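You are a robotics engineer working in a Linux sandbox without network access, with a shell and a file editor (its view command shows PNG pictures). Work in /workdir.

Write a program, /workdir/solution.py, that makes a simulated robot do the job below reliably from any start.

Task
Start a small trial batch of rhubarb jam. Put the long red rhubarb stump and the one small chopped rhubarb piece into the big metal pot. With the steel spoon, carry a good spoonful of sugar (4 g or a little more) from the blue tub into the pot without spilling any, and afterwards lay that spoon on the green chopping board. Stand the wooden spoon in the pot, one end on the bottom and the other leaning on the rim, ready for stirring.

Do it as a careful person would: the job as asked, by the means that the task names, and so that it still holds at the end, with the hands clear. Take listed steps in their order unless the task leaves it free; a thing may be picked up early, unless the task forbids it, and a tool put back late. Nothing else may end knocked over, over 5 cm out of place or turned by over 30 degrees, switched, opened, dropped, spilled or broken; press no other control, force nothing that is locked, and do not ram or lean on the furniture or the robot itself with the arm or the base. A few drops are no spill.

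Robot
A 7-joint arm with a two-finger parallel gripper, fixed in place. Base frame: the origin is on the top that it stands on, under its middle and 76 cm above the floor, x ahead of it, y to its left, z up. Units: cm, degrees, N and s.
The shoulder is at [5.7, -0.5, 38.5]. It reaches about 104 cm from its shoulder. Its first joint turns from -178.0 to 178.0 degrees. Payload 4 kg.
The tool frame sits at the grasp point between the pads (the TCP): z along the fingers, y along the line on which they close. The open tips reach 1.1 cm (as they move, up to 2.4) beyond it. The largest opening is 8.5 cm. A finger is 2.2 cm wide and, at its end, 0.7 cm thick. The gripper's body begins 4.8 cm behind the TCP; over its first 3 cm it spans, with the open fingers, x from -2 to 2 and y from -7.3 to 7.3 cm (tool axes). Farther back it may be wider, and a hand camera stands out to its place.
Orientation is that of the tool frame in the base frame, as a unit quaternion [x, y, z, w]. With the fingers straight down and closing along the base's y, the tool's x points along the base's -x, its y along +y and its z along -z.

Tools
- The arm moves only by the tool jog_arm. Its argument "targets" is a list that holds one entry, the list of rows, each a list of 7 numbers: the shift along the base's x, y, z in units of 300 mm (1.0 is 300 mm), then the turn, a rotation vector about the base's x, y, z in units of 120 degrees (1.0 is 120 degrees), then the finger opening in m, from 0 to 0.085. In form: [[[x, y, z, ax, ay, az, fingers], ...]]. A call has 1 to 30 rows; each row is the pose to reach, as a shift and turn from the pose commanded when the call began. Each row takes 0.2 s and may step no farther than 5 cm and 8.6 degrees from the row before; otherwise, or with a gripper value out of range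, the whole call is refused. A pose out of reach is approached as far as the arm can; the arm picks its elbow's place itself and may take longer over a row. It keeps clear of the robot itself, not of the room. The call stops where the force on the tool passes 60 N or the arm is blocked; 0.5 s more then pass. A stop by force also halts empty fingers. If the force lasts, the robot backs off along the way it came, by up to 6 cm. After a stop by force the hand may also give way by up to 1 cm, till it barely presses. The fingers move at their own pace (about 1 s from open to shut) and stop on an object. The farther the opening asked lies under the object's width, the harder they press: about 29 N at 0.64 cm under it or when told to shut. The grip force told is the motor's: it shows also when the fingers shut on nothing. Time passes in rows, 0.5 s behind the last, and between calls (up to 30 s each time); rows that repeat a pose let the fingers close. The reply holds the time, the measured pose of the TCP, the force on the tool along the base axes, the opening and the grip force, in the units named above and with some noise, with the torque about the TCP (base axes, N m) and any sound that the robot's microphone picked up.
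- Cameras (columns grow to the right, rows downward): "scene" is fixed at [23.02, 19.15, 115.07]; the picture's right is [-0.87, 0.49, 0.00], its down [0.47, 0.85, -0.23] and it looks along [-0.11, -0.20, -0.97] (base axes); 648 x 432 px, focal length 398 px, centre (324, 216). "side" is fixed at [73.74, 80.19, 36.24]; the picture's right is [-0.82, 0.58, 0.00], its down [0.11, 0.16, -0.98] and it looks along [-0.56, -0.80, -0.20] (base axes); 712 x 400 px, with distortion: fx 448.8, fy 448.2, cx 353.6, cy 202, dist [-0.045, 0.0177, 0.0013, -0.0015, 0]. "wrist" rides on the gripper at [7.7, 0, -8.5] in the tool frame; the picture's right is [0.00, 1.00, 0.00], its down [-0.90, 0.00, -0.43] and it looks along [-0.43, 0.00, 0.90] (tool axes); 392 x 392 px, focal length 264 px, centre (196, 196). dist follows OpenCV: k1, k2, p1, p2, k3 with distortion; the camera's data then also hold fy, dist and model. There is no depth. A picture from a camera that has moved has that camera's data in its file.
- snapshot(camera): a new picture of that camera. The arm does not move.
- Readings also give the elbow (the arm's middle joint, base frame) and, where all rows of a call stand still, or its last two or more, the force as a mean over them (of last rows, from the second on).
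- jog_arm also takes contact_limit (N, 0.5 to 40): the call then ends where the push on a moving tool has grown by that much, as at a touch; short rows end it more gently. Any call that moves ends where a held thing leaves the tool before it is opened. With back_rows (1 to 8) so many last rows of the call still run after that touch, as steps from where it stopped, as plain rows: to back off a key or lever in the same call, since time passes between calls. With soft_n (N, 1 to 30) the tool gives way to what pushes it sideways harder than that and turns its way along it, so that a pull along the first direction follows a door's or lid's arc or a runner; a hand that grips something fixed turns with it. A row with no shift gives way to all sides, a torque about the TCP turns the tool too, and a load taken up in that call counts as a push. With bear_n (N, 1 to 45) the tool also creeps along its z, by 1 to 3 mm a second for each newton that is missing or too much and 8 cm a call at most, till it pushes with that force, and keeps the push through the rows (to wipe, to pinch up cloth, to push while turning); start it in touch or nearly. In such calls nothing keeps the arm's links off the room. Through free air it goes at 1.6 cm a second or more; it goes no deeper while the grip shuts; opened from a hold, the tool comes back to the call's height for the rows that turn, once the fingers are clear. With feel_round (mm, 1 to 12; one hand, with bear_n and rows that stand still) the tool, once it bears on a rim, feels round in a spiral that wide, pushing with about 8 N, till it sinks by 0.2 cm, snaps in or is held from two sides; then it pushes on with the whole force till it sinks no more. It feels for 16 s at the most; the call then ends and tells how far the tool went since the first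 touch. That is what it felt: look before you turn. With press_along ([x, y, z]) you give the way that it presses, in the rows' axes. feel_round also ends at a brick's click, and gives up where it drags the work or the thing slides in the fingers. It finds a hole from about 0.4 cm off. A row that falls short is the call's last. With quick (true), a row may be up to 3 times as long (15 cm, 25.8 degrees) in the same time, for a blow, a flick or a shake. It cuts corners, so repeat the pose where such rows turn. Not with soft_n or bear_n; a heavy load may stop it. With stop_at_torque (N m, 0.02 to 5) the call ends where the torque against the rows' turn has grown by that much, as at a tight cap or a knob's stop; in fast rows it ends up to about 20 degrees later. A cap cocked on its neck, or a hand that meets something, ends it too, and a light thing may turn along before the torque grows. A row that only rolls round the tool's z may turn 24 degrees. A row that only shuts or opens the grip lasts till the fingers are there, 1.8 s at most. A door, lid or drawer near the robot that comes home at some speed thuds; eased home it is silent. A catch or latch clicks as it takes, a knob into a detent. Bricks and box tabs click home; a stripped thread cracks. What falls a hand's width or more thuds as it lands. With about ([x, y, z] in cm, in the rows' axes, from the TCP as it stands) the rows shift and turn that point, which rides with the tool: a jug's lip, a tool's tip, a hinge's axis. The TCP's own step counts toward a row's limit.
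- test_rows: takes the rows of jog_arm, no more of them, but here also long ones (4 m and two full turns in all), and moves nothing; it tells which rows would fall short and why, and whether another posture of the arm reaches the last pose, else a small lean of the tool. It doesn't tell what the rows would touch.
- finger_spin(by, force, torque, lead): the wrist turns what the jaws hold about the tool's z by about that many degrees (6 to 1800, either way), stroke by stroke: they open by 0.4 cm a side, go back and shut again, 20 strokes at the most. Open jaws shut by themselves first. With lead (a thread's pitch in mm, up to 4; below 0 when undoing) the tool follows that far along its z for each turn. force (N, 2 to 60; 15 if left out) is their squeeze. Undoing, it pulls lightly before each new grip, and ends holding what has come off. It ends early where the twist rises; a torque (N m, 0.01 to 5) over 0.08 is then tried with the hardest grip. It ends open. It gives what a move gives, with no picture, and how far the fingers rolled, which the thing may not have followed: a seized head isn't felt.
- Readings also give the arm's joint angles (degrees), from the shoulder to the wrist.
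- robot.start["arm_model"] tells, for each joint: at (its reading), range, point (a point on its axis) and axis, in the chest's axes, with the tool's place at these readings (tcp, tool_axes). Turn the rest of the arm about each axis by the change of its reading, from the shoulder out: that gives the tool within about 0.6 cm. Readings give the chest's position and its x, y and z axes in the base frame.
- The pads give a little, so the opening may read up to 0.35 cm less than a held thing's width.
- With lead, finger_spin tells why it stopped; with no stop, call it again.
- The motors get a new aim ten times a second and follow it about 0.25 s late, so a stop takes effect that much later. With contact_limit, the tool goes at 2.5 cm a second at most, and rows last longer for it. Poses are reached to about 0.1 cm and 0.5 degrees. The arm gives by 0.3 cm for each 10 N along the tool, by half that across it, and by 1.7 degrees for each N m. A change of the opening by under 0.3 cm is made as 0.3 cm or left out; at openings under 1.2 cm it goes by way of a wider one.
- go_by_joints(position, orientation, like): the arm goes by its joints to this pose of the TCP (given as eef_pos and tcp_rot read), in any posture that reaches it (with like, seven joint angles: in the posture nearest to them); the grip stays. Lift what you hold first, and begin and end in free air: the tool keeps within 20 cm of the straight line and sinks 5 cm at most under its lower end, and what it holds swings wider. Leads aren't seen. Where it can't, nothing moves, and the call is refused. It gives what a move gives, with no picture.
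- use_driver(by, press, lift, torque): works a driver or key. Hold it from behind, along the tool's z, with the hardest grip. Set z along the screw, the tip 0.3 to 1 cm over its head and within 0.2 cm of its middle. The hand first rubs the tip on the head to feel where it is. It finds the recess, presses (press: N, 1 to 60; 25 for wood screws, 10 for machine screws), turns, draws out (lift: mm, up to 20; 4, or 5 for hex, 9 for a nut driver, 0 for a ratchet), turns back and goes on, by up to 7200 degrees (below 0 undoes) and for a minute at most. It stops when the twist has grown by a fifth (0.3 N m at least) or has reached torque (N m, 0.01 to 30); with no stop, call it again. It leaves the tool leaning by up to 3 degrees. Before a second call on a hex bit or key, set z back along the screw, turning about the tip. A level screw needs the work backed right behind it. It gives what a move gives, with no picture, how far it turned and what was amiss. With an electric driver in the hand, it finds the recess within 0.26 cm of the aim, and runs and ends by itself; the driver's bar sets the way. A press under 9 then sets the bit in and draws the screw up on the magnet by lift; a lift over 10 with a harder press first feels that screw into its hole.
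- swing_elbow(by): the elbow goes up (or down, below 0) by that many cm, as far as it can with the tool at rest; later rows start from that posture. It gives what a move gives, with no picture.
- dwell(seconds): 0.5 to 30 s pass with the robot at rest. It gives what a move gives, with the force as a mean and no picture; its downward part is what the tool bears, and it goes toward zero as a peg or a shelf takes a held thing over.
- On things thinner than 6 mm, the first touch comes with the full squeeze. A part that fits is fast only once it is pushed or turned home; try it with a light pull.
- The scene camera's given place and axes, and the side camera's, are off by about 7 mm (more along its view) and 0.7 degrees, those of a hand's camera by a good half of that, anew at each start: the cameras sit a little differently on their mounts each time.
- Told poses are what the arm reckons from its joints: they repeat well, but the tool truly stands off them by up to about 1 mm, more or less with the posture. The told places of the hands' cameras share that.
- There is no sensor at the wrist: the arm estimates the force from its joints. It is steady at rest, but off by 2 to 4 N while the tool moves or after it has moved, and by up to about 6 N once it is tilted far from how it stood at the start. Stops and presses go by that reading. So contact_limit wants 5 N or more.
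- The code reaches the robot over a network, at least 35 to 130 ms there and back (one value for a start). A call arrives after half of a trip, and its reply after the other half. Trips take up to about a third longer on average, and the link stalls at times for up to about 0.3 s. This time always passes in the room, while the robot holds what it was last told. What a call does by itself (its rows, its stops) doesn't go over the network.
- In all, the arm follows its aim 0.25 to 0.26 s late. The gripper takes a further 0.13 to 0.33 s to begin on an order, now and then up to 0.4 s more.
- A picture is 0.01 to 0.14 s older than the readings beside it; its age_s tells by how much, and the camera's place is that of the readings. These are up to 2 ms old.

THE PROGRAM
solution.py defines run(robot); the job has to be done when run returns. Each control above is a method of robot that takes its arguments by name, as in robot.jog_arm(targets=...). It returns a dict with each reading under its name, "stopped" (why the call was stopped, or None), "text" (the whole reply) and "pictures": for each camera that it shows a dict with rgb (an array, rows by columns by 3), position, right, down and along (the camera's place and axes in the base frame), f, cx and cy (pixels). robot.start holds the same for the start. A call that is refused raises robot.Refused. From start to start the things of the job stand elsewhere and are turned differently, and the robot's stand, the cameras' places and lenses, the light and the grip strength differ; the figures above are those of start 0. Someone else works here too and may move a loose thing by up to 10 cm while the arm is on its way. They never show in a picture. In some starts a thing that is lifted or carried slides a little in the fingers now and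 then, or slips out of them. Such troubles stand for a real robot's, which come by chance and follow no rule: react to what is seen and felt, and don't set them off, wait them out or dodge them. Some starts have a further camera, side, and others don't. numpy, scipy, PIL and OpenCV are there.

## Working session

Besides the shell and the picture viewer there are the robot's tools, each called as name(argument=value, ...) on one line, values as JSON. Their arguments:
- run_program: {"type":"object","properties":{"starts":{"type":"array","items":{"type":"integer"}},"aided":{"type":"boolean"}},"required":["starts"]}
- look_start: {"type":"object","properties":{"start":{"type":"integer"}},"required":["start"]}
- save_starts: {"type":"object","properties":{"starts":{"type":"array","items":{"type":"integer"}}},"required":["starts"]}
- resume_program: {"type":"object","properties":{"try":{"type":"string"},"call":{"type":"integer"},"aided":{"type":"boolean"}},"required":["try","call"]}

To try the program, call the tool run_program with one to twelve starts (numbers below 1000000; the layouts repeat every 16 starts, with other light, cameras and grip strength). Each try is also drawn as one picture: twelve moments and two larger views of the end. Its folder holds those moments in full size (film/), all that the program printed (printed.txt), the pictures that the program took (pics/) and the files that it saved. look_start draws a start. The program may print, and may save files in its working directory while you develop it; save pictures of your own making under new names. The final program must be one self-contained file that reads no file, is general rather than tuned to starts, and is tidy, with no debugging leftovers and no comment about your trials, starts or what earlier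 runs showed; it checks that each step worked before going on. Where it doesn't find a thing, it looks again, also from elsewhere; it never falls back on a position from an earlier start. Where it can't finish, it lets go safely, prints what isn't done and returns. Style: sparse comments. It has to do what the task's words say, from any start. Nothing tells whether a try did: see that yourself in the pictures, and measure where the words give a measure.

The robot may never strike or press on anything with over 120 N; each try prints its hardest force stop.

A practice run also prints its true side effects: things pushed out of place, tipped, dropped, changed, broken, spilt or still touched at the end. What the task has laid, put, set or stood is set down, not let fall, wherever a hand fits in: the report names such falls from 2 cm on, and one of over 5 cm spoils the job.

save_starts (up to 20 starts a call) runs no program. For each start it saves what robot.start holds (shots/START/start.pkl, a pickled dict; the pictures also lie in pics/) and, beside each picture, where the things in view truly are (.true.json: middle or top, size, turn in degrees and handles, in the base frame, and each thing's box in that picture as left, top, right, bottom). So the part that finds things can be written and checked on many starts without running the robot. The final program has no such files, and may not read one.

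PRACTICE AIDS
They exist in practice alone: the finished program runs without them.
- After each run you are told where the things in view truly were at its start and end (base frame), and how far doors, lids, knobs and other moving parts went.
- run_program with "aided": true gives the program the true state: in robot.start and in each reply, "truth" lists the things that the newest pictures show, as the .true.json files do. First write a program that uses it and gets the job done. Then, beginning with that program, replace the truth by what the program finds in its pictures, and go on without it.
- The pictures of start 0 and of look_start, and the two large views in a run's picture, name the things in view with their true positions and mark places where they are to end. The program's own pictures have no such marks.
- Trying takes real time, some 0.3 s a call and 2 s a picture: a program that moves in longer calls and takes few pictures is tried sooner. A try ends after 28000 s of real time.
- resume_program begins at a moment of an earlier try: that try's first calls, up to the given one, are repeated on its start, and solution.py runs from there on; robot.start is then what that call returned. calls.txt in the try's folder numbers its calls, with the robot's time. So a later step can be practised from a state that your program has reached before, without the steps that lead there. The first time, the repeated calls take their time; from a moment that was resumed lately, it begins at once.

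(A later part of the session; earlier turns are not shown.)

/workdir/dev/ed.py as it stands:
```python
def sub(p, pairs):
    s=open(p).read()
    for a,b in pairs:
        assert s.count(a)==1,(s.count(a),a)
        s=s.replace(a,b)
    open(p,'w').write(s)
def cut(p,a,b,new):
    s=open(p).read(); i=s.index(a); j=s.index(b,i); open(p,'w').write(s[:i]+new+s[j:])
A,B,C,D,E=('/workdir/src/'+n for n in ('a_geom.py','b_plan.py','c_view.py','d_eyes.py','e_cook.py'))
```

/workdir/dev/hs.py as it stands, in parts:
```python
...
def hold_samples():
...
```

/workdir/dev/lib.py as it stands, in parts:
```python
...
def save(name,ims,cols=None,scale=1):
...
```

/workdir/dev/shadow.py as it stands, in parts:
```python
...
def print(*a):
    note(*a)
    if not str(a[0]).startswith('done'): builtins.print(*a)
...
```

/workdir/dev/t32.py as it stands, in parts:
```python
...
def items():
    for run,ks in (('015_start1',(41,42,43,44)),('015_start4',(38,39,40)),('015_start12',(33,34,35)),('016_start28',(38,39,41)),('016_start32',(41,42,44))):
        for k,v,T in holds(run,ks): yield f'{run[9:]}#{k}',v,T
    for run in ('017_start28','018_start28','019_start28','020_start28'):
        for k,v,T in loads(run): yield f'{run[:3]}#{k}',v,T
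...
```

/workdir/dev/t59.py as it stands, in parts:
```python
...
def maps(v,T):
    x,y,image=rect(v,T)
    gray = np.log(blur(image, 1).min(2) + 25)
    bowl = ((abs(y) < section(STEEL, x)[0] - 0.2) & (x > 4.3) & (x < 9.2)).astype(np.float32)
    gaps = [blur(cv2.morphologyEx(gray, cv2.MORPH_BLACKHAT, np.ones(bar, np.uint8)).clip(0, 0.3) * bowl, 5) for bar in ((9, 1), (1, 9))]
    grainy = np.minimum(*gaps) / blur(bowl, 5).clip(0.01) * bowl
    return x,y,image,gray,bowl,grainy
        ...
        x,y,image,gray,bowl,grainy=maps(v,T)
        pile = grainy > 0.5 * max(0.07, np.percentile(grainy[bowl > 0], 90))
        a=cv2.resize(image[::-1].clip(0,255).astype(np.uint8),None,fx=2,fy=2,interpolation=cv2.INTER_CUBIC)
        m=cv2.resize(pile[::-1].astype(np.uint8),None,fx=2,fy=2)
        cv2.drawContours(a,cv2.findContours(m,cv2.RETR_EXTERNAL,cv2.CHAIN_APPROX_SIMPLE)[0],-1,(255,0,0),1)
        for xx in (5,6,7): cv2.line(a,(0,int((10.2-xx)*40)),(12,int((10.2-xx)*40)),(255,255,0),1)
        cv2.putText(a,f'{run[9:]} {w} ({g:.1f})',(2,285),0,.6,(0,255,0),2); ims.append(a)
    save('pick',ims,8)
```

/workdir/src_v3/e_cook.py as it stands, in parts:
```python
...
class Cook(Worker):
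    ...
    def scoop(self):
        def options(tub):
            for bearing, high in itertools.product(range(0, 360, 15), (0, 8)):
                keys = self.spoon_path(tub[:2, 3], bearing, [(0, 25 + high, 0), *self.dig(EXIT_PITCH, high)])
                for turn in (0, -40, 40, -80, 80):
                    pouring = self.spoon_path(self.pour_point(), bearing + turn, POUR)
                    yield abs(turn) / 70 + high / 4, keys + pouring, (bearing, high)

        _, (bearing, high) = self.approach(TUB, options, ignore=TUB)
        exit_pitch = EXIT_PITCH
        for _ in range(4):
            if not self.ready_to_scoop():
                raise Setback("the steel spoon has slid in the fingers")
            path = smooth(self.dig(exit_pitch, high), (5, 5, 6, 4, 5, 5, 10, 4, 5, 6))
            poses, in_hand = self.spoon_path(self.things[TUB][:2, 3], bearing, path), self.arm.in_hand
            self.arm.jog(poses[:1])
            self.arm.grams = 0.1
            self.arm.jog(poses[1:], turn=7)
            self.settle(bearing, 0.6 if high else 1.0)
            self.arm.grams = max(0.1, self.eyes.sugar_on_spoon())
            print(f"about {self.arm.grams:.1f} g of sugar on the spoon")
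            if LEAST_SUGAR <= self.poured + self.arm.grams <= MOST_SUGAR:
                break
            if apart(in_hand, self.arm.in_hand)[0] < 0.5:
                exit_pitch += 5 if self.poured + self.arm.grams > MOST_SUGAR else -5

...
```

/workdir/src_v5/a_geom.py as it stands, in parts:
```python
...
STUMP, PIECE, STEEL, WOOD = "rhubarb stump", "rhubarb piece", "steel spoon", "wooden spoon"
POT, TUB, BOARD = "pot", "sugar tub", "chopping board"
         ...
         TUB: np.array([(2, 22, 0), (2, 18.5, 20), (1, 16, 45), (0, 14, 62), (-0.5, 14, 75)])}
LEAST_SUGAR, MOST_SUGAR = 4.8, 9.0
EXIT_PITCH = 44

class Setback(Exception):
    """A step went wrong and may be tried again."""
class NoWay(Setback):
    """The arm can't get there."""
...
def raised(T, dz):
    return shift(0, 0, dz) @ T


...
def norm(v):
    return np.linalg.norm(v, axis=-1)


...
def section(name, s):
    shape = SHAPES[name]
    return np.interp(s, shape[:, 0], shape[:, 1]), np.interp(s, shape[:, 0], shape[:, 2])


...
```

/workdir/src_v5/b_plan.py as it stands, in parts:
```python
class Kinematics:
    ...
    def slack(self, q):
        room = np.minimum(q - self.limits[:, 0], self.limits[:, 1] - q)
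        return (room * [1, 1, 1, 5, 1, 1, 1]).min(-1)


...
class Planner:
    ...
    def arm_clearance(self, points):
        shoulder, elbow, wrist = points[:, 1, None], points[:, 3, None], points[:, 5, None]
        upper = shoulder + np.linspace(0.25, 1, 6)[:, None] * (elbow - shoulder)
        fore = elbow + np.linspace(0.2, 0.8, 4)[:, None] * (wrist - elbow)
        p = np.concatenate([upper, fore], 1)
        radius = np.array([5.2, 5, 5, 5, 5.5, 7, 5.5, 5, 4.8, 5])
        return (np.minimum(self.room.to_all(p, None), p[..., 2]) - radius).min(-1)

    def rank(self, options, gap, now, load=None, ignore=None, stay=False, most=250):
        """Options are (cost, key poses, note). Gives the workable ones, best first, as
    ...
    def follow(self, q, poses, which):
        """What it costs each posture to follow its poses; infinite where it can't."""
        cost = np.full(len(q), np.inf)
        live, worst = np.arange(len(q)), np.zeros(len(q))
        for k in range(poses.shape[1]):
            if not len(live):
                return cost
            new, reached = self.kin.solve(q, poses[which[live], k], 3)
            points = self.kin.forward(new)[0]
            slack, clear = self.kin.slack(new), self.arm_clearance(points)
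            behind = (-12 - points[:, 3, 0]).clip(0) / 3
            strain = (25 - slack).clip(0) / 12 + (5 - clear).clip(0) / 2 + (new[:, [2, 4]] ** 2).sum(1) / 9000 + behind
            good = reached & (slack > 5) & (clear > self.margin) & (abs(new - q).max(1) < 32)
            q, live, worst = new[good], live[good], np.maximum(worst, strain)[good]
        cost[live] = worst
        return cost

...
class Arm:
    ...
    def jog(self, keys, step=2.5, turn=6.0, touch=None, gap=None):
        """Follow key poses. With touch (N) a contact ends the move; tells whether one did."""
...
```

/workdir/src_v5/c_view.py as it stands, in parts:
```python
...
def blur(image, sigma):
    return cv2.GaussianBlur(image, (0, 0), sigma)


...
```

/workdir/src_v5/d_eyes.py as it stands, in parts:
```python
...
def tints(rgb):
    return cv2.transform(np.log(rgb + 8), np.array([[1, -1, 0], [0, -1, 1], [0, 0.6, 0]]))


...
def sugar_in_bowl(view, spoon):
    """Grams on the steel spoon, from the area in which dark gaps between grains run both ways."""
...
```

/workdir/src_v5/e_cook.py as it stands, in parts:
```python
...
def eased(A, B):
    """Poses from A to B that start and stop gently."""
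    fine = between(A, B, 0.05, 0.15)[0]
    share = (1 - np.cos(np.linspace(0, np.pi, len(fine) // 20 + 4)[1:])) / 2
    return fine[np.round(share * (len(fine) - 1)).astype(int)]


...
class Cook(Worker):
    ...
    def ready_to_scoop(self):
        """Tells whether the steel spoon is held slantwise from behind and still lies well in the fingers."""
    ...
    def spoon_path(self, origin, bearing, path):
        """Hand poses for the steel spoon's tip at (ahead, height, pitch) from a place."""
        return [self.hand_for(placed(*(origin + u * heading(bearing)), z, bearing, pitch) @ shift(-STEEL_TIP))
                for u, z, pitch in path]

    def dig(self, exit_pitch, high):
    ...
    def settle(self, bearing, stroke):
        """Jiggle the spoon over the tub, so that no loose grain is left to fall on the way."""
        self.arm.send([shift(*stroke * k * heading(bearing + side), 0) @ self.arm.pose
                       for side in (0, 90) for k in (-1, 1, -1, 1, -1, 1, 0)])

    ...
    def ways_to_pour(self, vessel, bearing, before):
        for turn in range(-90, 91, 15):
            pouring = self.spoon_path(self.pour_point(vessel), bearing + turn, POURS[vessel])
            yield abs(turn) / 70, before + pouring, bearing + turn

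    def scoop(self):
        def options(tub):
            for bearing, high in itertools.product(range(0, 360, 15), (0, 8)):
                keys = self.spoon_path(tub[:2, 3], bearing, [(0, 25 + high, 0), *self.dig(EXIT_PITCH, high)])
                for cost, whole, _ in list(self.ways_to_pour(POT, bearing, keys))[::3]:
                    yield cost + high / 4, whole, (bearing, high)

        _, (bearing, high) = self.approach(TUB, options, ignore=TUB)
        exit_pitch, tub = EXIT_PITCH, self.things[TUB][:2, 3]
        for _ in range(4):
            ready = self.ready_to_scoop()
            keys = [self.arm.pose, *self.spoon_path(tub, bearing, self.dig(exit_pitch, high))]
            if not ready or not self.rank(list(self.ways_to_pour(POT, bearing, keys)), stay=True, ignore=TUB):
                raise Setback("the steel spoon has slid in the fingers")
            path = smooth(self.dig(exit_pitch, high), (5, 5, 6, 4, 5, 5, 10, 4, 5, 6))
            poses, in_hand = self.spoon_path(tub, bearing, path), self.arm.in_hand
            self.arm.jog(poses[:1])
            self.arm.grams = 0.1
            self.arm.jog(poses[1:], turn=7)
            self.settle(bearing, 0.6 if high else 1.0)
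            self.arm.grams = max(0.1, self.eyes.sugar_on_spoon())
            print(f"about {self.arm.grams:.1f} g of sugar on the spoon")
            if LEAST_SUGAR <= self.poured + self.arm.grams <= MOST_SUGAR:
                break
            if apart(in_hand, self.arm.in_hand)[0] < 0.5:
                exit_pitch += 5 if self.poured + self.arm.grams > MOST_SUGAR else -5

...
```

View /workdir/pics/pick.png

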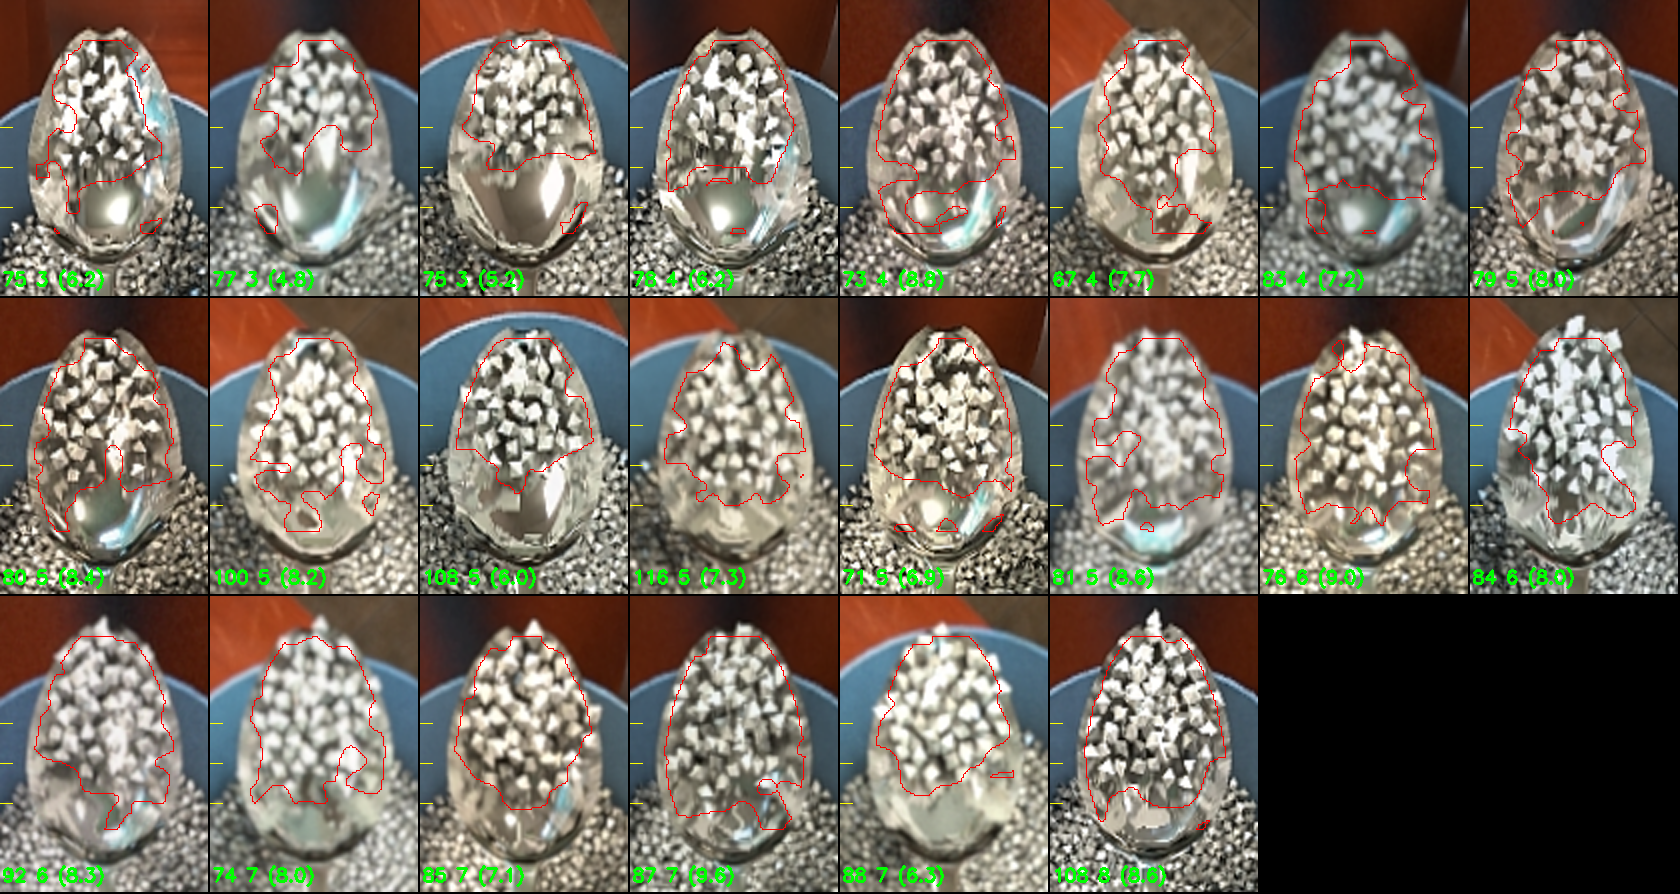

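```bash
cd /workdir && cat > dev/t60.py <<'EOF'
exec(open('/workdir/dev/t59.py').read().rsplit("if __name__",1)[0])
F={}
w=np.array([s[4] for s in S],float)
for run,v,T,g,_ in S:
    x,y,image,gray,bowl,grainy=maps(v,T)
    f={'old':g}
    for th in (.4,.5,.6,.7):
        pile = (grainy > th * max(0.07, np.percentile(grainy[bowl > 0], 90))).astype(np.uint8)
        f[f'raw{th}']=pile.sum()*.0025
        for k in (15,25):
            K=cv2.getStructuringElement(cv2.MORPH_ELLIPSE,(k,k))
            o=cv2.morphologyEx(pile,cv2.MORPH_OPEN,K)
            P=cv2.findContours(o,cv2.RETR_EXTERNAL,cv2.CHAIN_APPROX_SIMPLE)[0]
            f[f'open{th}_{k}']=cv2.contourArea(cv2.convexHull(max(P,key=cv2.contourArea)))*.0025 if P else 0
        f[f'mid{th}']=pile[abs(y)<.8].sum()*.0025/1.6
    # bright blobs
    tophat=cv2.morphologyEx(gray,cv2.MORPH_TOPHAT,np.ones((13,13),np.uint8))
    b=blur(tophat.clip(0,.5)*bowl,6)/blur(bowl,6).clip(.01)*bowl
    for th in (.5,.6,.7): f[f'top{th}']=(b>th*np.percentile(b[bowl>0],85)).sum()*.0025
    # light, neutral area at and beyond the tip
    t=tints(image); ref=np.median(t[(bowl>0)&(x>7)],0)
    white=(norm(t[...,:2]-ref[:2])<.2)&(t[...,2]>ref[2]-.25)
    f['tip']=(white&(x>9.3)).sum()*.0025
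    f['tip2']=(white&(x>9.0)).sum()*.0025
    f['over']=(white&(x>7)&((abs(y)>section(STEEL,x)[0])|(x>9.3))).sum()*.0025
    f['tipmax']=x[white&(abs(y)<.7)].max()
    for k in f: F.setdefault(k,[]).append(f[k])
F={k:np.array(v) for k,v in F.items()}
def loo(ks):
    X=np.column_stack([np.ones(len(w))]+[F[k] for k in ks]); H=X@np.linalg.pinv(X)
    return np.sqrt(np.mean(((w-H@w)/(1-np.diag(H)))**2))
print('sd',w.std())
for k in F: print(k.ljust(12),f'{np.corrcoef(F[k],w)[0,1]:.2f} loo {loo([k]):.2f}',np.round(F[k],1))
print(sorted((round(loo(p),2),p) for p in itertools.combinations(F,2))[:12])
print(w)
EOF
python3 dev/t60.py
```

```text
sd 1.4024771473219557
old          0.54 loo 1.29 [6.2 4.8 5.2 6.2 8.8 7.7 7.2 8.  8.4 8.2 6.  7.3 6.9 8.6 9.  8.  8.3 8.  7.1 9.6 6.3 8.6]
raw0.4       0.63 loo 1.17 [ 9.6  7.9  8.8 10.1 12.2 10.7 11.2 11.5 11.4 12.   9.7 11.4 11.3 12.2 12.3 11.6 11.8 11.5 11.5 13.4 10.2 12.3]
open0.4_15   0.59 loo 1.21 [ 9.2  7.8  8.1  9.6 11.2 11.3 10.8 11.5 11.6 12.5  9.4 11.4 10.6 12.6 11.9 12.2 11.7 10.8 11.1 13.6  9.9 12.1]
open0.4_25   0.64 loo 1.17 [ 8.6  5.3  7.   9.2 10.3  9.5 10.3 10.4 10.8 10.2  8.9 10.7 10.3  7.2 11.4 10.1 11.1  9.  10.9 12.5  9.7 11.7]
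mid0.4       0.58 loo 1.23 [3.6 2.7 3.  3.6 4.2 4.3 3.6 3.9 3.6 4.4 3.6 3.9 3.8 4.1 4.3 4.3 4.2 4.  4.1 4.3 3.7 4.1]
raw0.5       0.72 loo 1.05 [ 7.7  6.6  7.6  8.7 10.8  9.2 10.  10.1 10.3  9.7  8.6  9.4 10.2  9.9 10.9 10.  10.7  9.9 10.2 12.6  9.2 11.7]
open0.5_15   0.72 loo 1.06 [ 7.7  6.9  7.5  8.6  9.4  8.6 10.1 10.5 10.9  8.7  8.6  9.5  9.8  7.6 10.9 10.9 10.7  9.2 10.3 11.9  9.3 11.6]
open0.5_25   0.57 loo 1.27 [ 6.8  4.5  5.8  6.7  9.1  8.   9.2  8.3  9.1  7.5  8.1  8.2  9.6  4.5 10.3  8.2  9.8  6.8  9.3 11.5  7.4 11.2]
mid0.5       0.61 loo 1.21 [3.4 2.4 2.8 3.1 3.8 4.1 3.4 3.5 3.2 4.  3.4 3.4 3.5 3.2 3.8 4.  4.  3.5 3.9 4.2 3.5 4. ]
raw0.6       0.78 loo 0.94 [ 6.2  5.5  5.9  7.2  8.9  7.7  8.6  8.4  8.9  7.9  7.9  7.6  8.7  7.7  9.1  8.6  8.6  8.2  9.3 10.9  7.9 10.7]
open0.6_15   0.69 loo 1.10 [ 6.4  5.   5.8  6.9  8.   7.4  8.7  7.4  9.9  6.7  7.9  7.3  8.8  5.7  9.5  9.   8.8  7.5  9.4 10.9  7.8 10.5]
open0.6_25   0.55 loo 1.28 [5.4 3.4 4.5 5.6 5.5 6.4 4.3 5.7 6.3 4.3 7.5 3.4 7.  3.5 7.5 5.4 5.1 4.1 8.3 7.7 5.9 9.9]
mid0.6       0.59 loo 1.24 [3.  2.2 2.4 2.6 3.2 3.7 3.  3.2 2.8 3.6 3.1 2.9 3.1 2.5 3.3 3.6 3.3 2.9 3.6 3.6 3.1 3.7]
raw0.7       0.78 loo 0.93 [4.8 4.5 4.7 5.4 6.6 6.4 6.8 6.1 7.4 6.2 6.9 5.8 7.  5.8 7.2 7.1 6.3 6.5 7.9 8.7 6.5 8.3]
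open0.7_15   0.50 loo 1.38 [5.4 3.4 4.1 5.2 6.1 5.8 7.  5.7 7.9 6.  7.  5.8 7.2 5.  7.1 8.  5.4 3.8 6.3 8.2 6.3 8.6]
open0.7_25   0.22 loo 1.48 [1.2 2.1 3.3 0.  3.2 4.4 3.2 3.3 3.8 3.5 4.3 2.3 4.7 1.1 3.9 2.7 1.1 3.1 4.7 2.5 4.5 2.5]
mid0.7       0.46 loo 1.40 [2.5 1.9 2.  2.2 2.5 3.3 2.4 2.6 2.4 3.1 2.9 2.3 2.5 2.1 2.7 3.1 2.5 2.4 3.1 2.7 2.7 2.9]
top0.5       0.34 loo 1.48 [12.  10.  11.5 11.4 12.9 11.8 13.  13.7 11.6 11.4 10.5 12.3 11.9 11.8 14.  12.3 12.2 11.2 13.6 12.9 10.3 14. ]
top0.6       0.35 loo 1.45 [10.   8.7 10.3 10.  10.6 10.3 11.9 12.2 10.   9.7  8.9 10.5 10.8  9.4 12.8 10.1 10.9  9.8 11.9 11.4  9.4 11.9]
top0.7       0.46 loo 1.37 [ 7.9  7.4  8.8  7.6  8.2  8.8 10.3  9.6  8.4  8.5  7.6  9.2  9.4  7.7 10.6  8.9  9.2  8.4  9.6  9.9  8.6  9.8]
tip          0.31 loo 1.80 [0.1 0.  0.  0.  0.1 0.1 0.  0.  0.  0.  0.4 0.  0.  0.  0.  0.2 0.1 0.1 0.1 0.1 0.1 0.2]
tip2         0.12 loo 1.52 [0.4 0.4 0.5 0.4 0.5 0.4 0.4 0.4 0.4 0.4 0.9 0.5 0.4 0.4 0.3 0.8 0.5 0.4 0.4 0.4 0.5 0.6]
over         0.16 loo 1.51 [0.3 0.1 0.4 0.2 0.2 0.3 0.1 0.2 0.1 0.3 0.6 0.3 0.2 0.2 0.1 0.6 0.2 0.4 0.2 0.1 0.4 0.3]
tipmax       0.57 loo 1.29 [9.4 9.4 9.4 9.4 9.4 9.4 9.4 9.4 9.4 9.4 9.8 9.4 9.4 9.4 9.4 9.7 9.6 9.7 9.6 9.4 9.4 9.8]
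[(np.float64(0.86), ('raw0.6', 'tipmax')), (np.float64(0.88), ('raw0.5', 'tipmax')), (np.float64(0.88), ('raw0.7', 'open0.7_15')), (np.float64(0.9), ('raw0.6', 'over')), (np.float64(0.9), ('raw0.7', 'tipmax')), (np.float64(0.94), ('open0.5_15', 'tipmax')), (np.float64(0.95), ('mid0.4', 'raw0.7')), (np.float64(0.95), ('open0.4_15', 'raw0.7')), (np.float64(0.95), ('open0.4_25', 'raw0.6')), (np.float64(0.95), ('open0.5_15', 'raw0.7')), (np.float64(0.95), ('raw0.4', 'tipmax')), (np.float64(0.95), ('raw0.5', 'raw0.6'))]
[3. 3. 3. 4. 4. 4. 4. 5. 5. 5. 5. 5. 5. 5. 6. 6. 6. 7. 7. 7. 7. 8.]
```

```bash
cd /workdir && cat > /tmp/e.py <<'EOF'
exec(open('/workdir/dev/ed.py').read())
sub(D,[('''    pile = grainy > 0.5 * max(0.07, np.percentile(grainy[bowl > 0], 90))
    patches = cv2.findContours(pile.astype(np.uint8), cv2.RETR_EXTERNAL, cv2.CHAIN_APPROX_SIMPLE)[0]
    if not patches:
        return 0.0
    area = cv2.contourArea(cv2.convexHull(max(patches, key=cv2.contourArea))) * cell ** 2
    return 0.42 * area ** 1.2
''','''    pile = grainy > 0.6 * max(0.07, np.percentile(grainy[bowl > 0], 90))
    return 0.21 * (pile.sum() * cell ** 2) ** 1.5
''')])
sub(A,[('LEAST_SUGAR, MOST_SUGAR = 4.8, 9.0\nEXIT_PITCH = 44','LEAST_SUGAR, MOST_SUGAR = 4.6, 8.0\nEXIT_PITCH = 46')])
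sub(B,[('''            slack, clear = self.kin.slack(new), self.arm_clearance(points)
''','''            slack, clear, leap = self.kin.slack(new), self.arm_clearance(points), abs(new - q).max(1)
'''),('''            good = reached & (slack > 5) & (clear > self.margin) & (abs(new - q).max(1) < 32)
''','''            strain += (leap - 18).clip(0) / 4
            good = reached & (slack > 5) & (clear > self.margin) & (leap < 32)
''')])
EOF
python3 /tmp/e.py; cat > dev/t61.py <<'EOF'
exec(open('/workdir/dev/hs.py').read().rsplit("if __name__",1)[0])
S=hold_samples()
a=[(round(s['g'],1),round(sugar_in_bowl(s['view'],s['fit']),1),s['run'][:3]+s['run'][9:]) for s in S if s['g'] is not None and s['fit'] is not None]
print([x for x in sorted(a) if x[0]<3]); print([x for x in sorted(a) if x[0]>=3])
print(np.sort([round(sugar_in_bowl(s['view'],s['fit']),1) for s in S if s['g'] is None and s['fit'] is not None and s['gap']>.5]))
EOF
python3 dev/t61.py | sed 's/np.float64//g'
```

```text
[(0.1, (0.0), '02358'), (0.1, (0.0), '02859'), (0.1, (0.1), '02257'), (0.1, (0.1), '02858'), (0.1, (0.1), '02862'), (0.1, (0.1), '03670'), (0.1, (0.1), '03672'), (0.1, (0.2), '02462'), (0.2, (0.1), '02361'), (0.2, (0.2), '02253'), (0.2, (0.2), '02362'), (0.2, (0.2), '02363'), (0.2, (0.2), '02463'), (0.2, (0.2), '02861'), (0.2, (0.2), '03671'), (0.2, (0.2), '03673'), (0.2, (0.3), '02256'), (0.3, (0.1), '02254'), (0.3, (0.1), '02852'), (0.3, (0.3), '02461'), (0.4, (0.3), '02359'), (0.5, (0.3), '03665'), (0.6, (0.2), '02248'), (0.6, (0.5), '03668'), (1.8, (0.9), '03886')]
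[(4.8, (2.7), '03777'), (5.2, (3.0), '03875'), (5.4, (4.1), '02459'), (5.6, (3.7), '02852'), (6.0, (3.6), '03670'), (6.0, (4.7), '037108'), (6.2, (3.2), '03775'), (6.2, (4.1), '03778'), (6.2, (4.7), '03671'), (6.3, (3.1), '03882'), (6.3, (4.6), '03888'), (6.7, (3.6), '03665'), (6.9, (4.5), '02254'), (6.9, (5.4), '03871'), (7.0, (5.0), '02461'), (7.1, (4.3), '02358'), (7.1, (6.0), '02362'), (7.1, (6.0), '03885'), (7.2, (5.3), '03883'), (7.3, (4.4), '037116'), (7.3, (5.9), '02248'), (7.6, (5.0), '02859'), (7.6, (5.5), '02253'), (7.7, (4.5), '03867'), (7.7, (5.9), '02462'), (7.7, (6.6), '02359'), (7.9, (5.6), '02256'), (8.0, (4.9), '03774'), (8.0, (5.1), '03779'), (8.0, (5.3), '03784'), (8.0, (6.2), '02861'), (8.1, (6.8), '03668'), (8.2, (4.6), '037100'), (8.2, (5.5), '02361'), (8.3, (5.3), '03792'), (8.4, (5.5), '03780'), (8.4, (6.6), '02463'), (8.5, (5.4), '02363'), (8.5, (6.0), '03672'), (8.6, (4.5), '03881'), (8.6, (7.4), '038108'), (8.8, (5.5), '03873'), (8.8, (6.7), '02257'), (8.8, (6.7), '02862'), (8.8, (7.4), '03673'), (8.9, (4.3), '02858'), (9.0, (5.3), '03670'), (9.0, (5.8), '03776'), (9.0, (7.6), '02248'), (9.1, (6.5), '03665'), (9.6, (7.6), '03887')]
[0.  0.  0.  0.  0.  0.  0.  0.  0.  0.  0.  0.  0.  0.  0.  0.  0.  0.  0.  0.  0.  0.  0.1 0.1 0.1 0.1 0.1 0.1 0.1 0.1 0.1 0.1 0.1 0.1 0.1 0.1 0.1 0.1 0.1 0.1 0.1 0.1 0.1 0.1 0.1 0.1 0.1 0.1 0.1
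 0.1 0.1 0.1 0.1 0.1 0.1 0.1 0.1 0.1 0.1 0.1 0.1 0.1 0.1 0.1 0.1 0.1 0.1 0.1 0.2 0.2 0.2 0.2 0.2 0.2 0.2 0.2 0.2 0.2 0.2 0.2 0.2 0.2 0.2 0.2 0.2 0.2 0.2 0.2 0.2 0.2 0.2 0.2 0.2 0.2 0.2 0.2 0.2 0.2
 0.2 0.2 0.2 0.2 0.2 0.2 0.2 0.3 0.3 0.3 0.3 0.3 0.3 0.3 0.3 0.3 0.3 0.3 0.3 0.3 0.3 0.3 0.3 0.3 0.3 0.3 0.3 0.3 0.3 0.3 0.4 0.4 0.4 0.4 0.4 0.4 0.4 0.4 0.4 0.4 0.4 0.4 0.4 0.4 0.5 0.5 0.5 0.6 0.6
 0.6 0.8 0.9 5.1 6.5 7.7]
```

```bash
cd /workdir && cat > dev/t62.py <<'EOF'
exec(open('/workdir/dev/hs.py').read().rsplit("if __name__",1)[0])
S=hold_samples()
ims=[a['view'].rgb for a,b in zip(S,S[1:]) if a['run'][:3]=='038' and b['run']==a['run'] and b['g'] is not None]
save('pick',ims[:8],4)
EOF
python3 dev/t62.py
```

```text
(no output)
```

View /workdir/pics/pick.png

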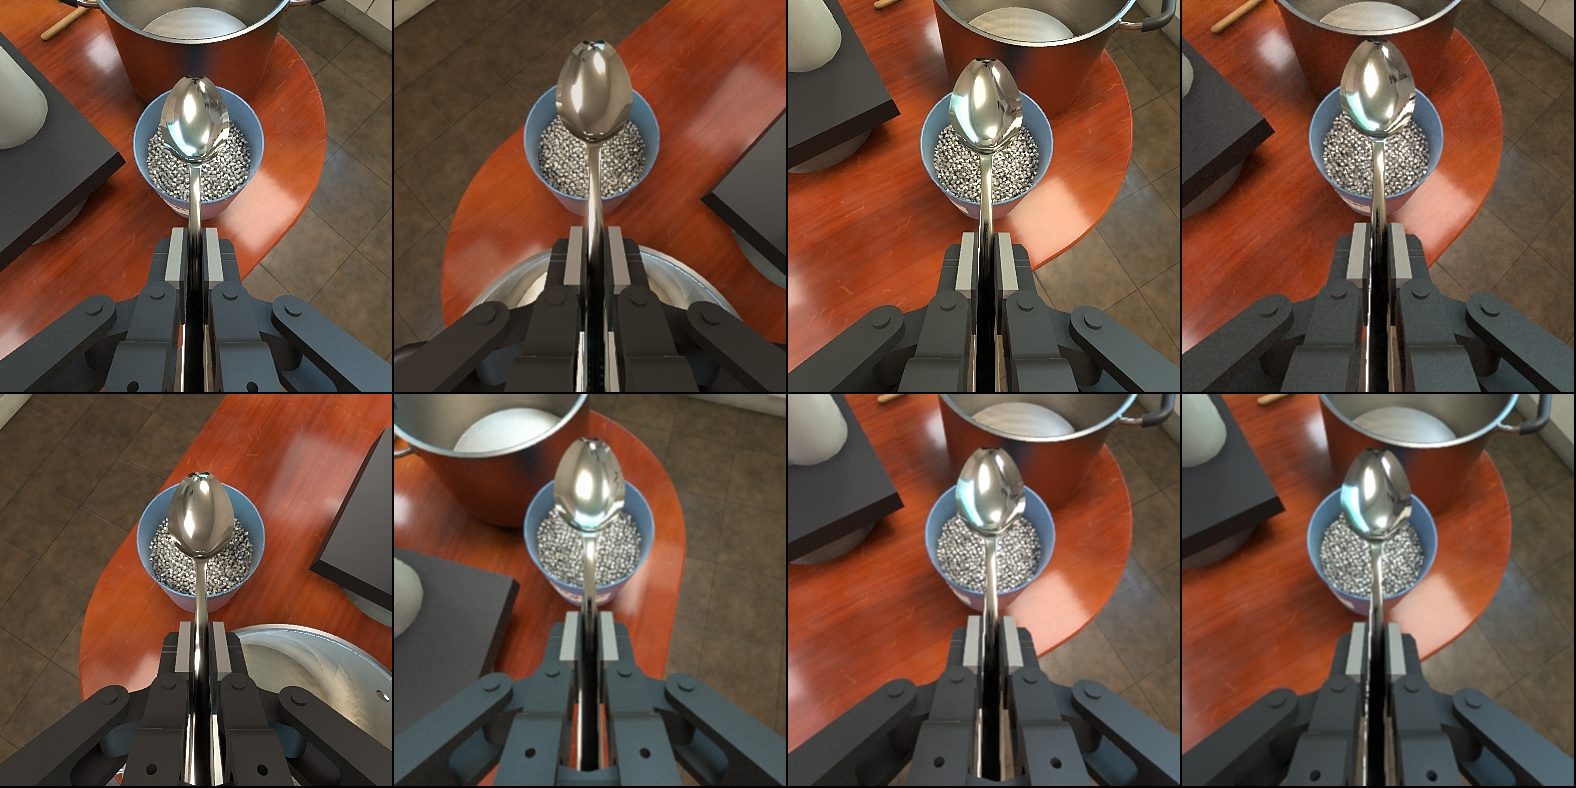

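```bash
cd /workdir && cat > /tmp/e.py <<'EOF'
exec(open('/workdir/dev/ed.py').read())
sub(E,[('''            ready = self.ready_to_scoop()
            keys = [self.arm.pose, *self.spoon_path(tub, bearing, self.dig(exit_pitch, high))]
            if not ready or not self.rank(list(self.ways_to_pour(POT, bearing, keys)), stay=True, ignore=TUB):
                raise Setback("the steel spoon has slid in the fingers")
''','''            if not self.ready_to_scoop():
                raise Setback("the steel spoon has slid in the fingers")
            keys = [self.arm.pose, *self.spoon_path(tub, bearing, self.dig(exit_pitch, high))]
            if not self.rank(list(self.ways_to_pour(POT, bearing, keys)), stay=True, ignore=TUB):
                raise NoWay("no clear way to scoop")
'''),('''            self.settle(bearing, 0.6 if high else 1.0)
''','''            self.settle(bearing, 0.6 if high else 1.0)
            self.arm.jog(eased(self.arm.pose, raised(self.arm.pose, 5.5 - high / 2)))
'''),('exit_pitch += 5 if self.poured + self.arm.grams > MOST_SUGAR else -5','exit_pitch += 3 if self.poured + self.arm.grams > MOST_SUGAR else -2')])
EOF
python3 /tmp/e.py; cat dev/mockall.sh; time sh dev/mockall.sh 2>&1 | tail -40
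```

```text
cd /workdir; export OMP_NUM_THREADS=1 OPENBLAS_NUM_THREADS=1
python dev/mock.py 0 1 2 3 4 5 6 7 > /tmp/m1.txt 2>&1 &
python dev/mock.py 8 9 10 11 12 13 14 15 > /tmp/m2.txt 2>&1; wait; cat /tmp/m1.txt /tmp/m2.txt | grep -v '^done:' | grep -v '^about' | uniq -c
      1 == start 0 [-4.  26.6] -90
      1 calls 127 sim s 344 cpu 8.2 worst clearance (1.1, 121) slack (15, 0, [-29.0, 23.0, -67.0, 68.0, 22.0, 102.0, 148.0])
      1 == start 1 [ 5.4 27.1] 72
      1 calls 125 sim s 326 cpu 7.4 worst clearance (1.1, 119) slack (9, 96, [-80.0, 19.0, -40.0, 143.0, 6.0, 21.0, 81.0])
      1 == start 2 [ 5.  32.2] -132
      1 calls 129 sim s 344 cpu 7.7 worst clearance (1.5, 54) slack (10, 123, [-64.0, 47.0, -63.0, 88.0, 3.0, 107.0, 130.0])
      1 == start 3 [ 6.2 27.6] -83
      1 calls 127 sim s 348 cpu 7.4 worst clearance (1.5, 53) slack (10, 121, [-64.0, 47.0, -63.0, 88.0, 3.0, 107.0, 130.0])
      1 == start 4 [22.9  1.4] -175
      1 calls 106 sim s 302 cpu 5.8 worst clearance (1.5, 92) slack (14, 25, [26.0, -23.0, 4.0, 86.0, 26.0, 103.0, -54.0])
      1 == start 5 [10.9 34.5] 80
      1 calls 127 sim s 339 cpu 7.5 worst clearance (1.5, 53) slack (10, 121, [-64.0, 47.0, -63.0, 88.0, 3.0, 107.0, 130.0])
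      1 == start 6 [13.7 27.6] -90
      1 calls 128 sim s 354 cpu 7.7 worst clearance (1.5, 55) slack (7, 0, [113.0, -32.0, 70.0, 68.0, 42.0, 110.0, 155.0])
      1 == start 7 [-4.9 36.8] -160
      1 calls 128 sim s 335 cpu 9.6 worst clearance (1.5, 53) slack (10, 122, [-64.0, 47.0, -63.0, 88.0, 3.0, 107.0, 130.0])
      1 == start 8 [ 1.6 35.3] 106
      1 calls 127 sim s 339 cpu 7.2 worst clearance (1.5, 53) slack (10, 121, [-64.0, 47.0, -63.0, 88.0, 3.0, 107.0, 130.0])
      1 == start 9 [ 1.9 38.2] -11
      1 calls 126 sim s 340 cpu 7.6 worst clearance (1.5, 53) slack (10, 120, [-64.0, 47.0, -63.0, 88.0, 3.0, 107.0, 130.0])
      1 == start 10 [ 6.2 27.3] 128
      1 calls 125 sim s 332 cpu 7.7 worst clearance (1.1, 119) slack (9, 91, [-54.0, 18.0, 9.0, 143.0, -34.0, 23.0, -56.0])
      1 == start 11 [ 5.3 28.3] -37
      1 calls 129 sim s 341 cpu 10.0 worst clearance (1.5, 53) slack (10, 123, [-64.0, 47.0, -63.0, 88.0, 3.0, 107.0, 130.0])
      1 == start 12 [ 9.1 33.7] 163
      1 calls 110 sim s 297 cpu 4.8 worst clearance (1.1, 104) slack (9, 81, [-80.0, 19.0, -40.0, 143.0, 6.0, 21.0, 81.0])
      1 == start 13 [ 7.7 35.7] -128
      1 calls 126 sim s 330 cpu 7.8 worst clearance (1.1, 120) slack (9, 97, [-80.0, 19.0, -40.0, 143.0, 6.0, 21.0, 81.0])
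      1 == start 14 [ 5.  39.7] 176
      1 calls 126 sim s 341 cpu 7.6 worst clearance (1.5, 53) slack (10, 120, [-64.0, 47.0, -63.0, 88.0, 3.0, 107.0, 130.0])
      1 == start 15 [ 4.  31.1] -33
      1 calls 129 sim s 349 cpu 8.4 worst clearance (1.1, 123) slack (14, 25, [26.0, -23.0, 4.0, 86.0, 26.0, 103.0, -54.0])
real	1m1.550s
user	2m1.298s
sys	0m0.709s
```

```bash
cd /workdir && cat dev/inject.py dev/build_inject.sh dev/build.sh dev/build_shadow.sh; cat dev/reach.py | head -40
```

```text
import os, re
class Dropper:
    """Opens the fingers for a moment after a chosen time of carrying."""
    def __init__(s, robot):
        s.robot = robot; s.arm = None; s.carried = {}; s.clock = 0
        seed = int(abs(np.asarray(robot.start['pictures']['wrist']['rgb'], float).sum())) % 100000
        rng = np.random.default_rng(seed)
        s.plan = {n: list(rng.uniform(a, b, c).round(1)) for n, (a, b, c) in DROPS.items()}
        note('drop plan', s.plan)
    def __getattr__(s, n): return getattr(s.robot, n)
    def due(s, span):
        h = s.arm.held if s.arm else None
        if not h or not s.plan.get(h) or s.arm.grams: return None
        t = s.carried.get(h, 0); s.carried[h] = t + span
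        if t + span < s.plan[h][0]: return None
        s.carried[h] = 0
        return max(0, s.plan[h].pop(0) - t) / span
    def jog_arm(s, targets, **k):
        rows = [list(r) for r in targets[0]]; share = None if k else s.due(0.2 * len(rows) + 0.5)
        if share is None: return s.robot.jog_arm(targets=targets, **k)
        i = min(int(share * len(rows)), len(rows) - 1); rows = rows[:26]; i = min(i, 25); rows += [list(rows[-1]) for _ in range(4)]; rows = rows[:i + 3]
        for r in rows[i:i + 4]: r[6] = (s.arm.gap + 1.0) / 100
        note('DROP', s.arm.held, 'in jog at', (s.arm.pose[:3, 3] + 30 * np.array(rows[min(i + 2, len(rows) - 1)][:3])).round(1))
        s.robot.jog_arm(targets=[rows]); return s.robot.jog_arm(targets=[[[0] * 7] * 3])
    def go_by_joints(s, position, orientation, like):
        share = s.due(1.5 + abs(like - s.arm.q).max() / 30)
        if share is None: return s.robot.go_by_joints(position=position, orientation=orientation, like=like)
        q = s.arm.q + share * (like - s.arm.q); T = s.arm.kin.forward(q)[2][0]
        s.robot.go_by_joints(position=T[:3, 3].tolist(), like=q.tolist(), orientation=Rot.from_matrix(T[:3, :3]).as_quat().tolist())
        note('DROP', s.arm.held, 'in travel at', T[:3, 3].round(1))
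        v = s.arm.kin.forward(like)[2][0][:3, 3] - T[:3, 3]; v = v / max(norm(v), 1e-6) * 2 / 30
        s.robot.jog_arm(targets=[[[*(v * k).tolist(), 0, 0, 0, (s.arm.gap + 1.0) / 100] for k in (1, 2, 3)]])
        return s.robot.jog_arm(targets=[[[0] * 7] * 3])
class Cook(Cook):
    def __init__(self, robot):
        d = Dropper(robot); super().__init__(d); d.arm = self.arm
    def drag_free(self, name, grips):
        note('DRAG', name, (np.linalg.inv(self.things[POT]) @ self.things[name])[:3, 3]); super().drag_free(name, grips); note('  dragged to', (np.linalg.inv(self.things[POT]) @ self.things[name])[:3, 3])
    def search(self, name):
        self.lost_count = getattr(self, 'lost_count', 0)
        if self.lost_count >= 2: raise Setback('given up')
        try: super().search(name)
        except Setback:
            self.lost_count += 1; raise
    def attempt(self, step, *a):
        self.lost_count = 0
        if step.__name__ in SKIP: return True
        if not super().attempt(step, *a):
            print('FAILED', step.__name__, a); super().attempt(self.let_go)
        return True
cd /workdir; cat src/[a-d]_*.py dev/shadow.py src/e_cook.py dev/inject.py > solution.py; echo "DROPS = $1" >> solution.py; echo "SKIP = '$2'" >> solution.py; python -c "import solution"
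cd /workdir; cat src/[a-e]_*.py > solution.py
cd /workdir; cat src/[a-d]_*.py dev/shadow.py src/e_cook.py > solution.py
exec(open('/workdir/dev/mock.py').read().rsplit("if __name__",1)[0])
class Stop(Exception): pass
class Cook(Cook):
    def recheck(s,name): raise Stop
    def drag_free(s,*a): s.stage='drag'; super().drag_free(*a)
    def take(s,*a,**k):
        if k.get("grasp"): s.stage="ends"
        super().take(*a,**k)
if __name__=='__main__':
  name={'s':STUMP,'p':PIECE}[sys.argv[1]]; rng=np.random.default_rng(0)
  for zone in ('in','out'):
    rows=[]; t=time.time()
    for n in (0,10,4):
        r=Mock(n); c=Cook(r); c.things.update({k:r.world[k] for k in (POT,TUB,BOARD,WOOD,STEEL)}); c.eyes.map_table(None); pot=c.things[POT]
        toward=np.degrees(np.arctan2(*(c.things[BOARD]-pot)[1::-1,3])); cnt=0
        while cnt<16:
            rad=np.sqrt(rng.uniform(5**2,11**2)) if zone=='in' else rng.uniform(12,20); a=toward+(rng.uniform(-180,180) if zone=='in' else rng.uniform(-30,25))
            T=placed(*(pot[:2,3]+rad*heading(a)),.5*(zone=='in'),rng.uniform(0,360)); b=balls_of(name,T)
            if (c.room.to_all(b[:,:3],name)-b[:,3]).min()<-.1: continue
            c.things[name]=T; cnt+=1; res='fail'
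            for whim in (0,2):
                c.planner.whim=whim; c.stage='take'
                try: c.take_rhubarb(name)
                except Stop: res=c.stage+str(whim); break
                except NoWay: pass
            rows.append((res,(round(float(rad),1),round(a%360),round(float(wrap(2*(yaw_of(T)-a))/2)),n)))
    import collections; print(name,zone,collections.Counter(r[0] for r in rows),sorted(r[1] for r in rows if r[0][:4] in ('fail','drag') and zone=='in'),round((time.time()-t)/48,1),'s')
```

```bash
cd /workdir && sh dev/build_inject.sh "{STUMP: (5, 11, 1), PIECE: (4, 11, 1)}" "add_sugar lay_spoon stand_spoon"
```

```text
(no output)
```

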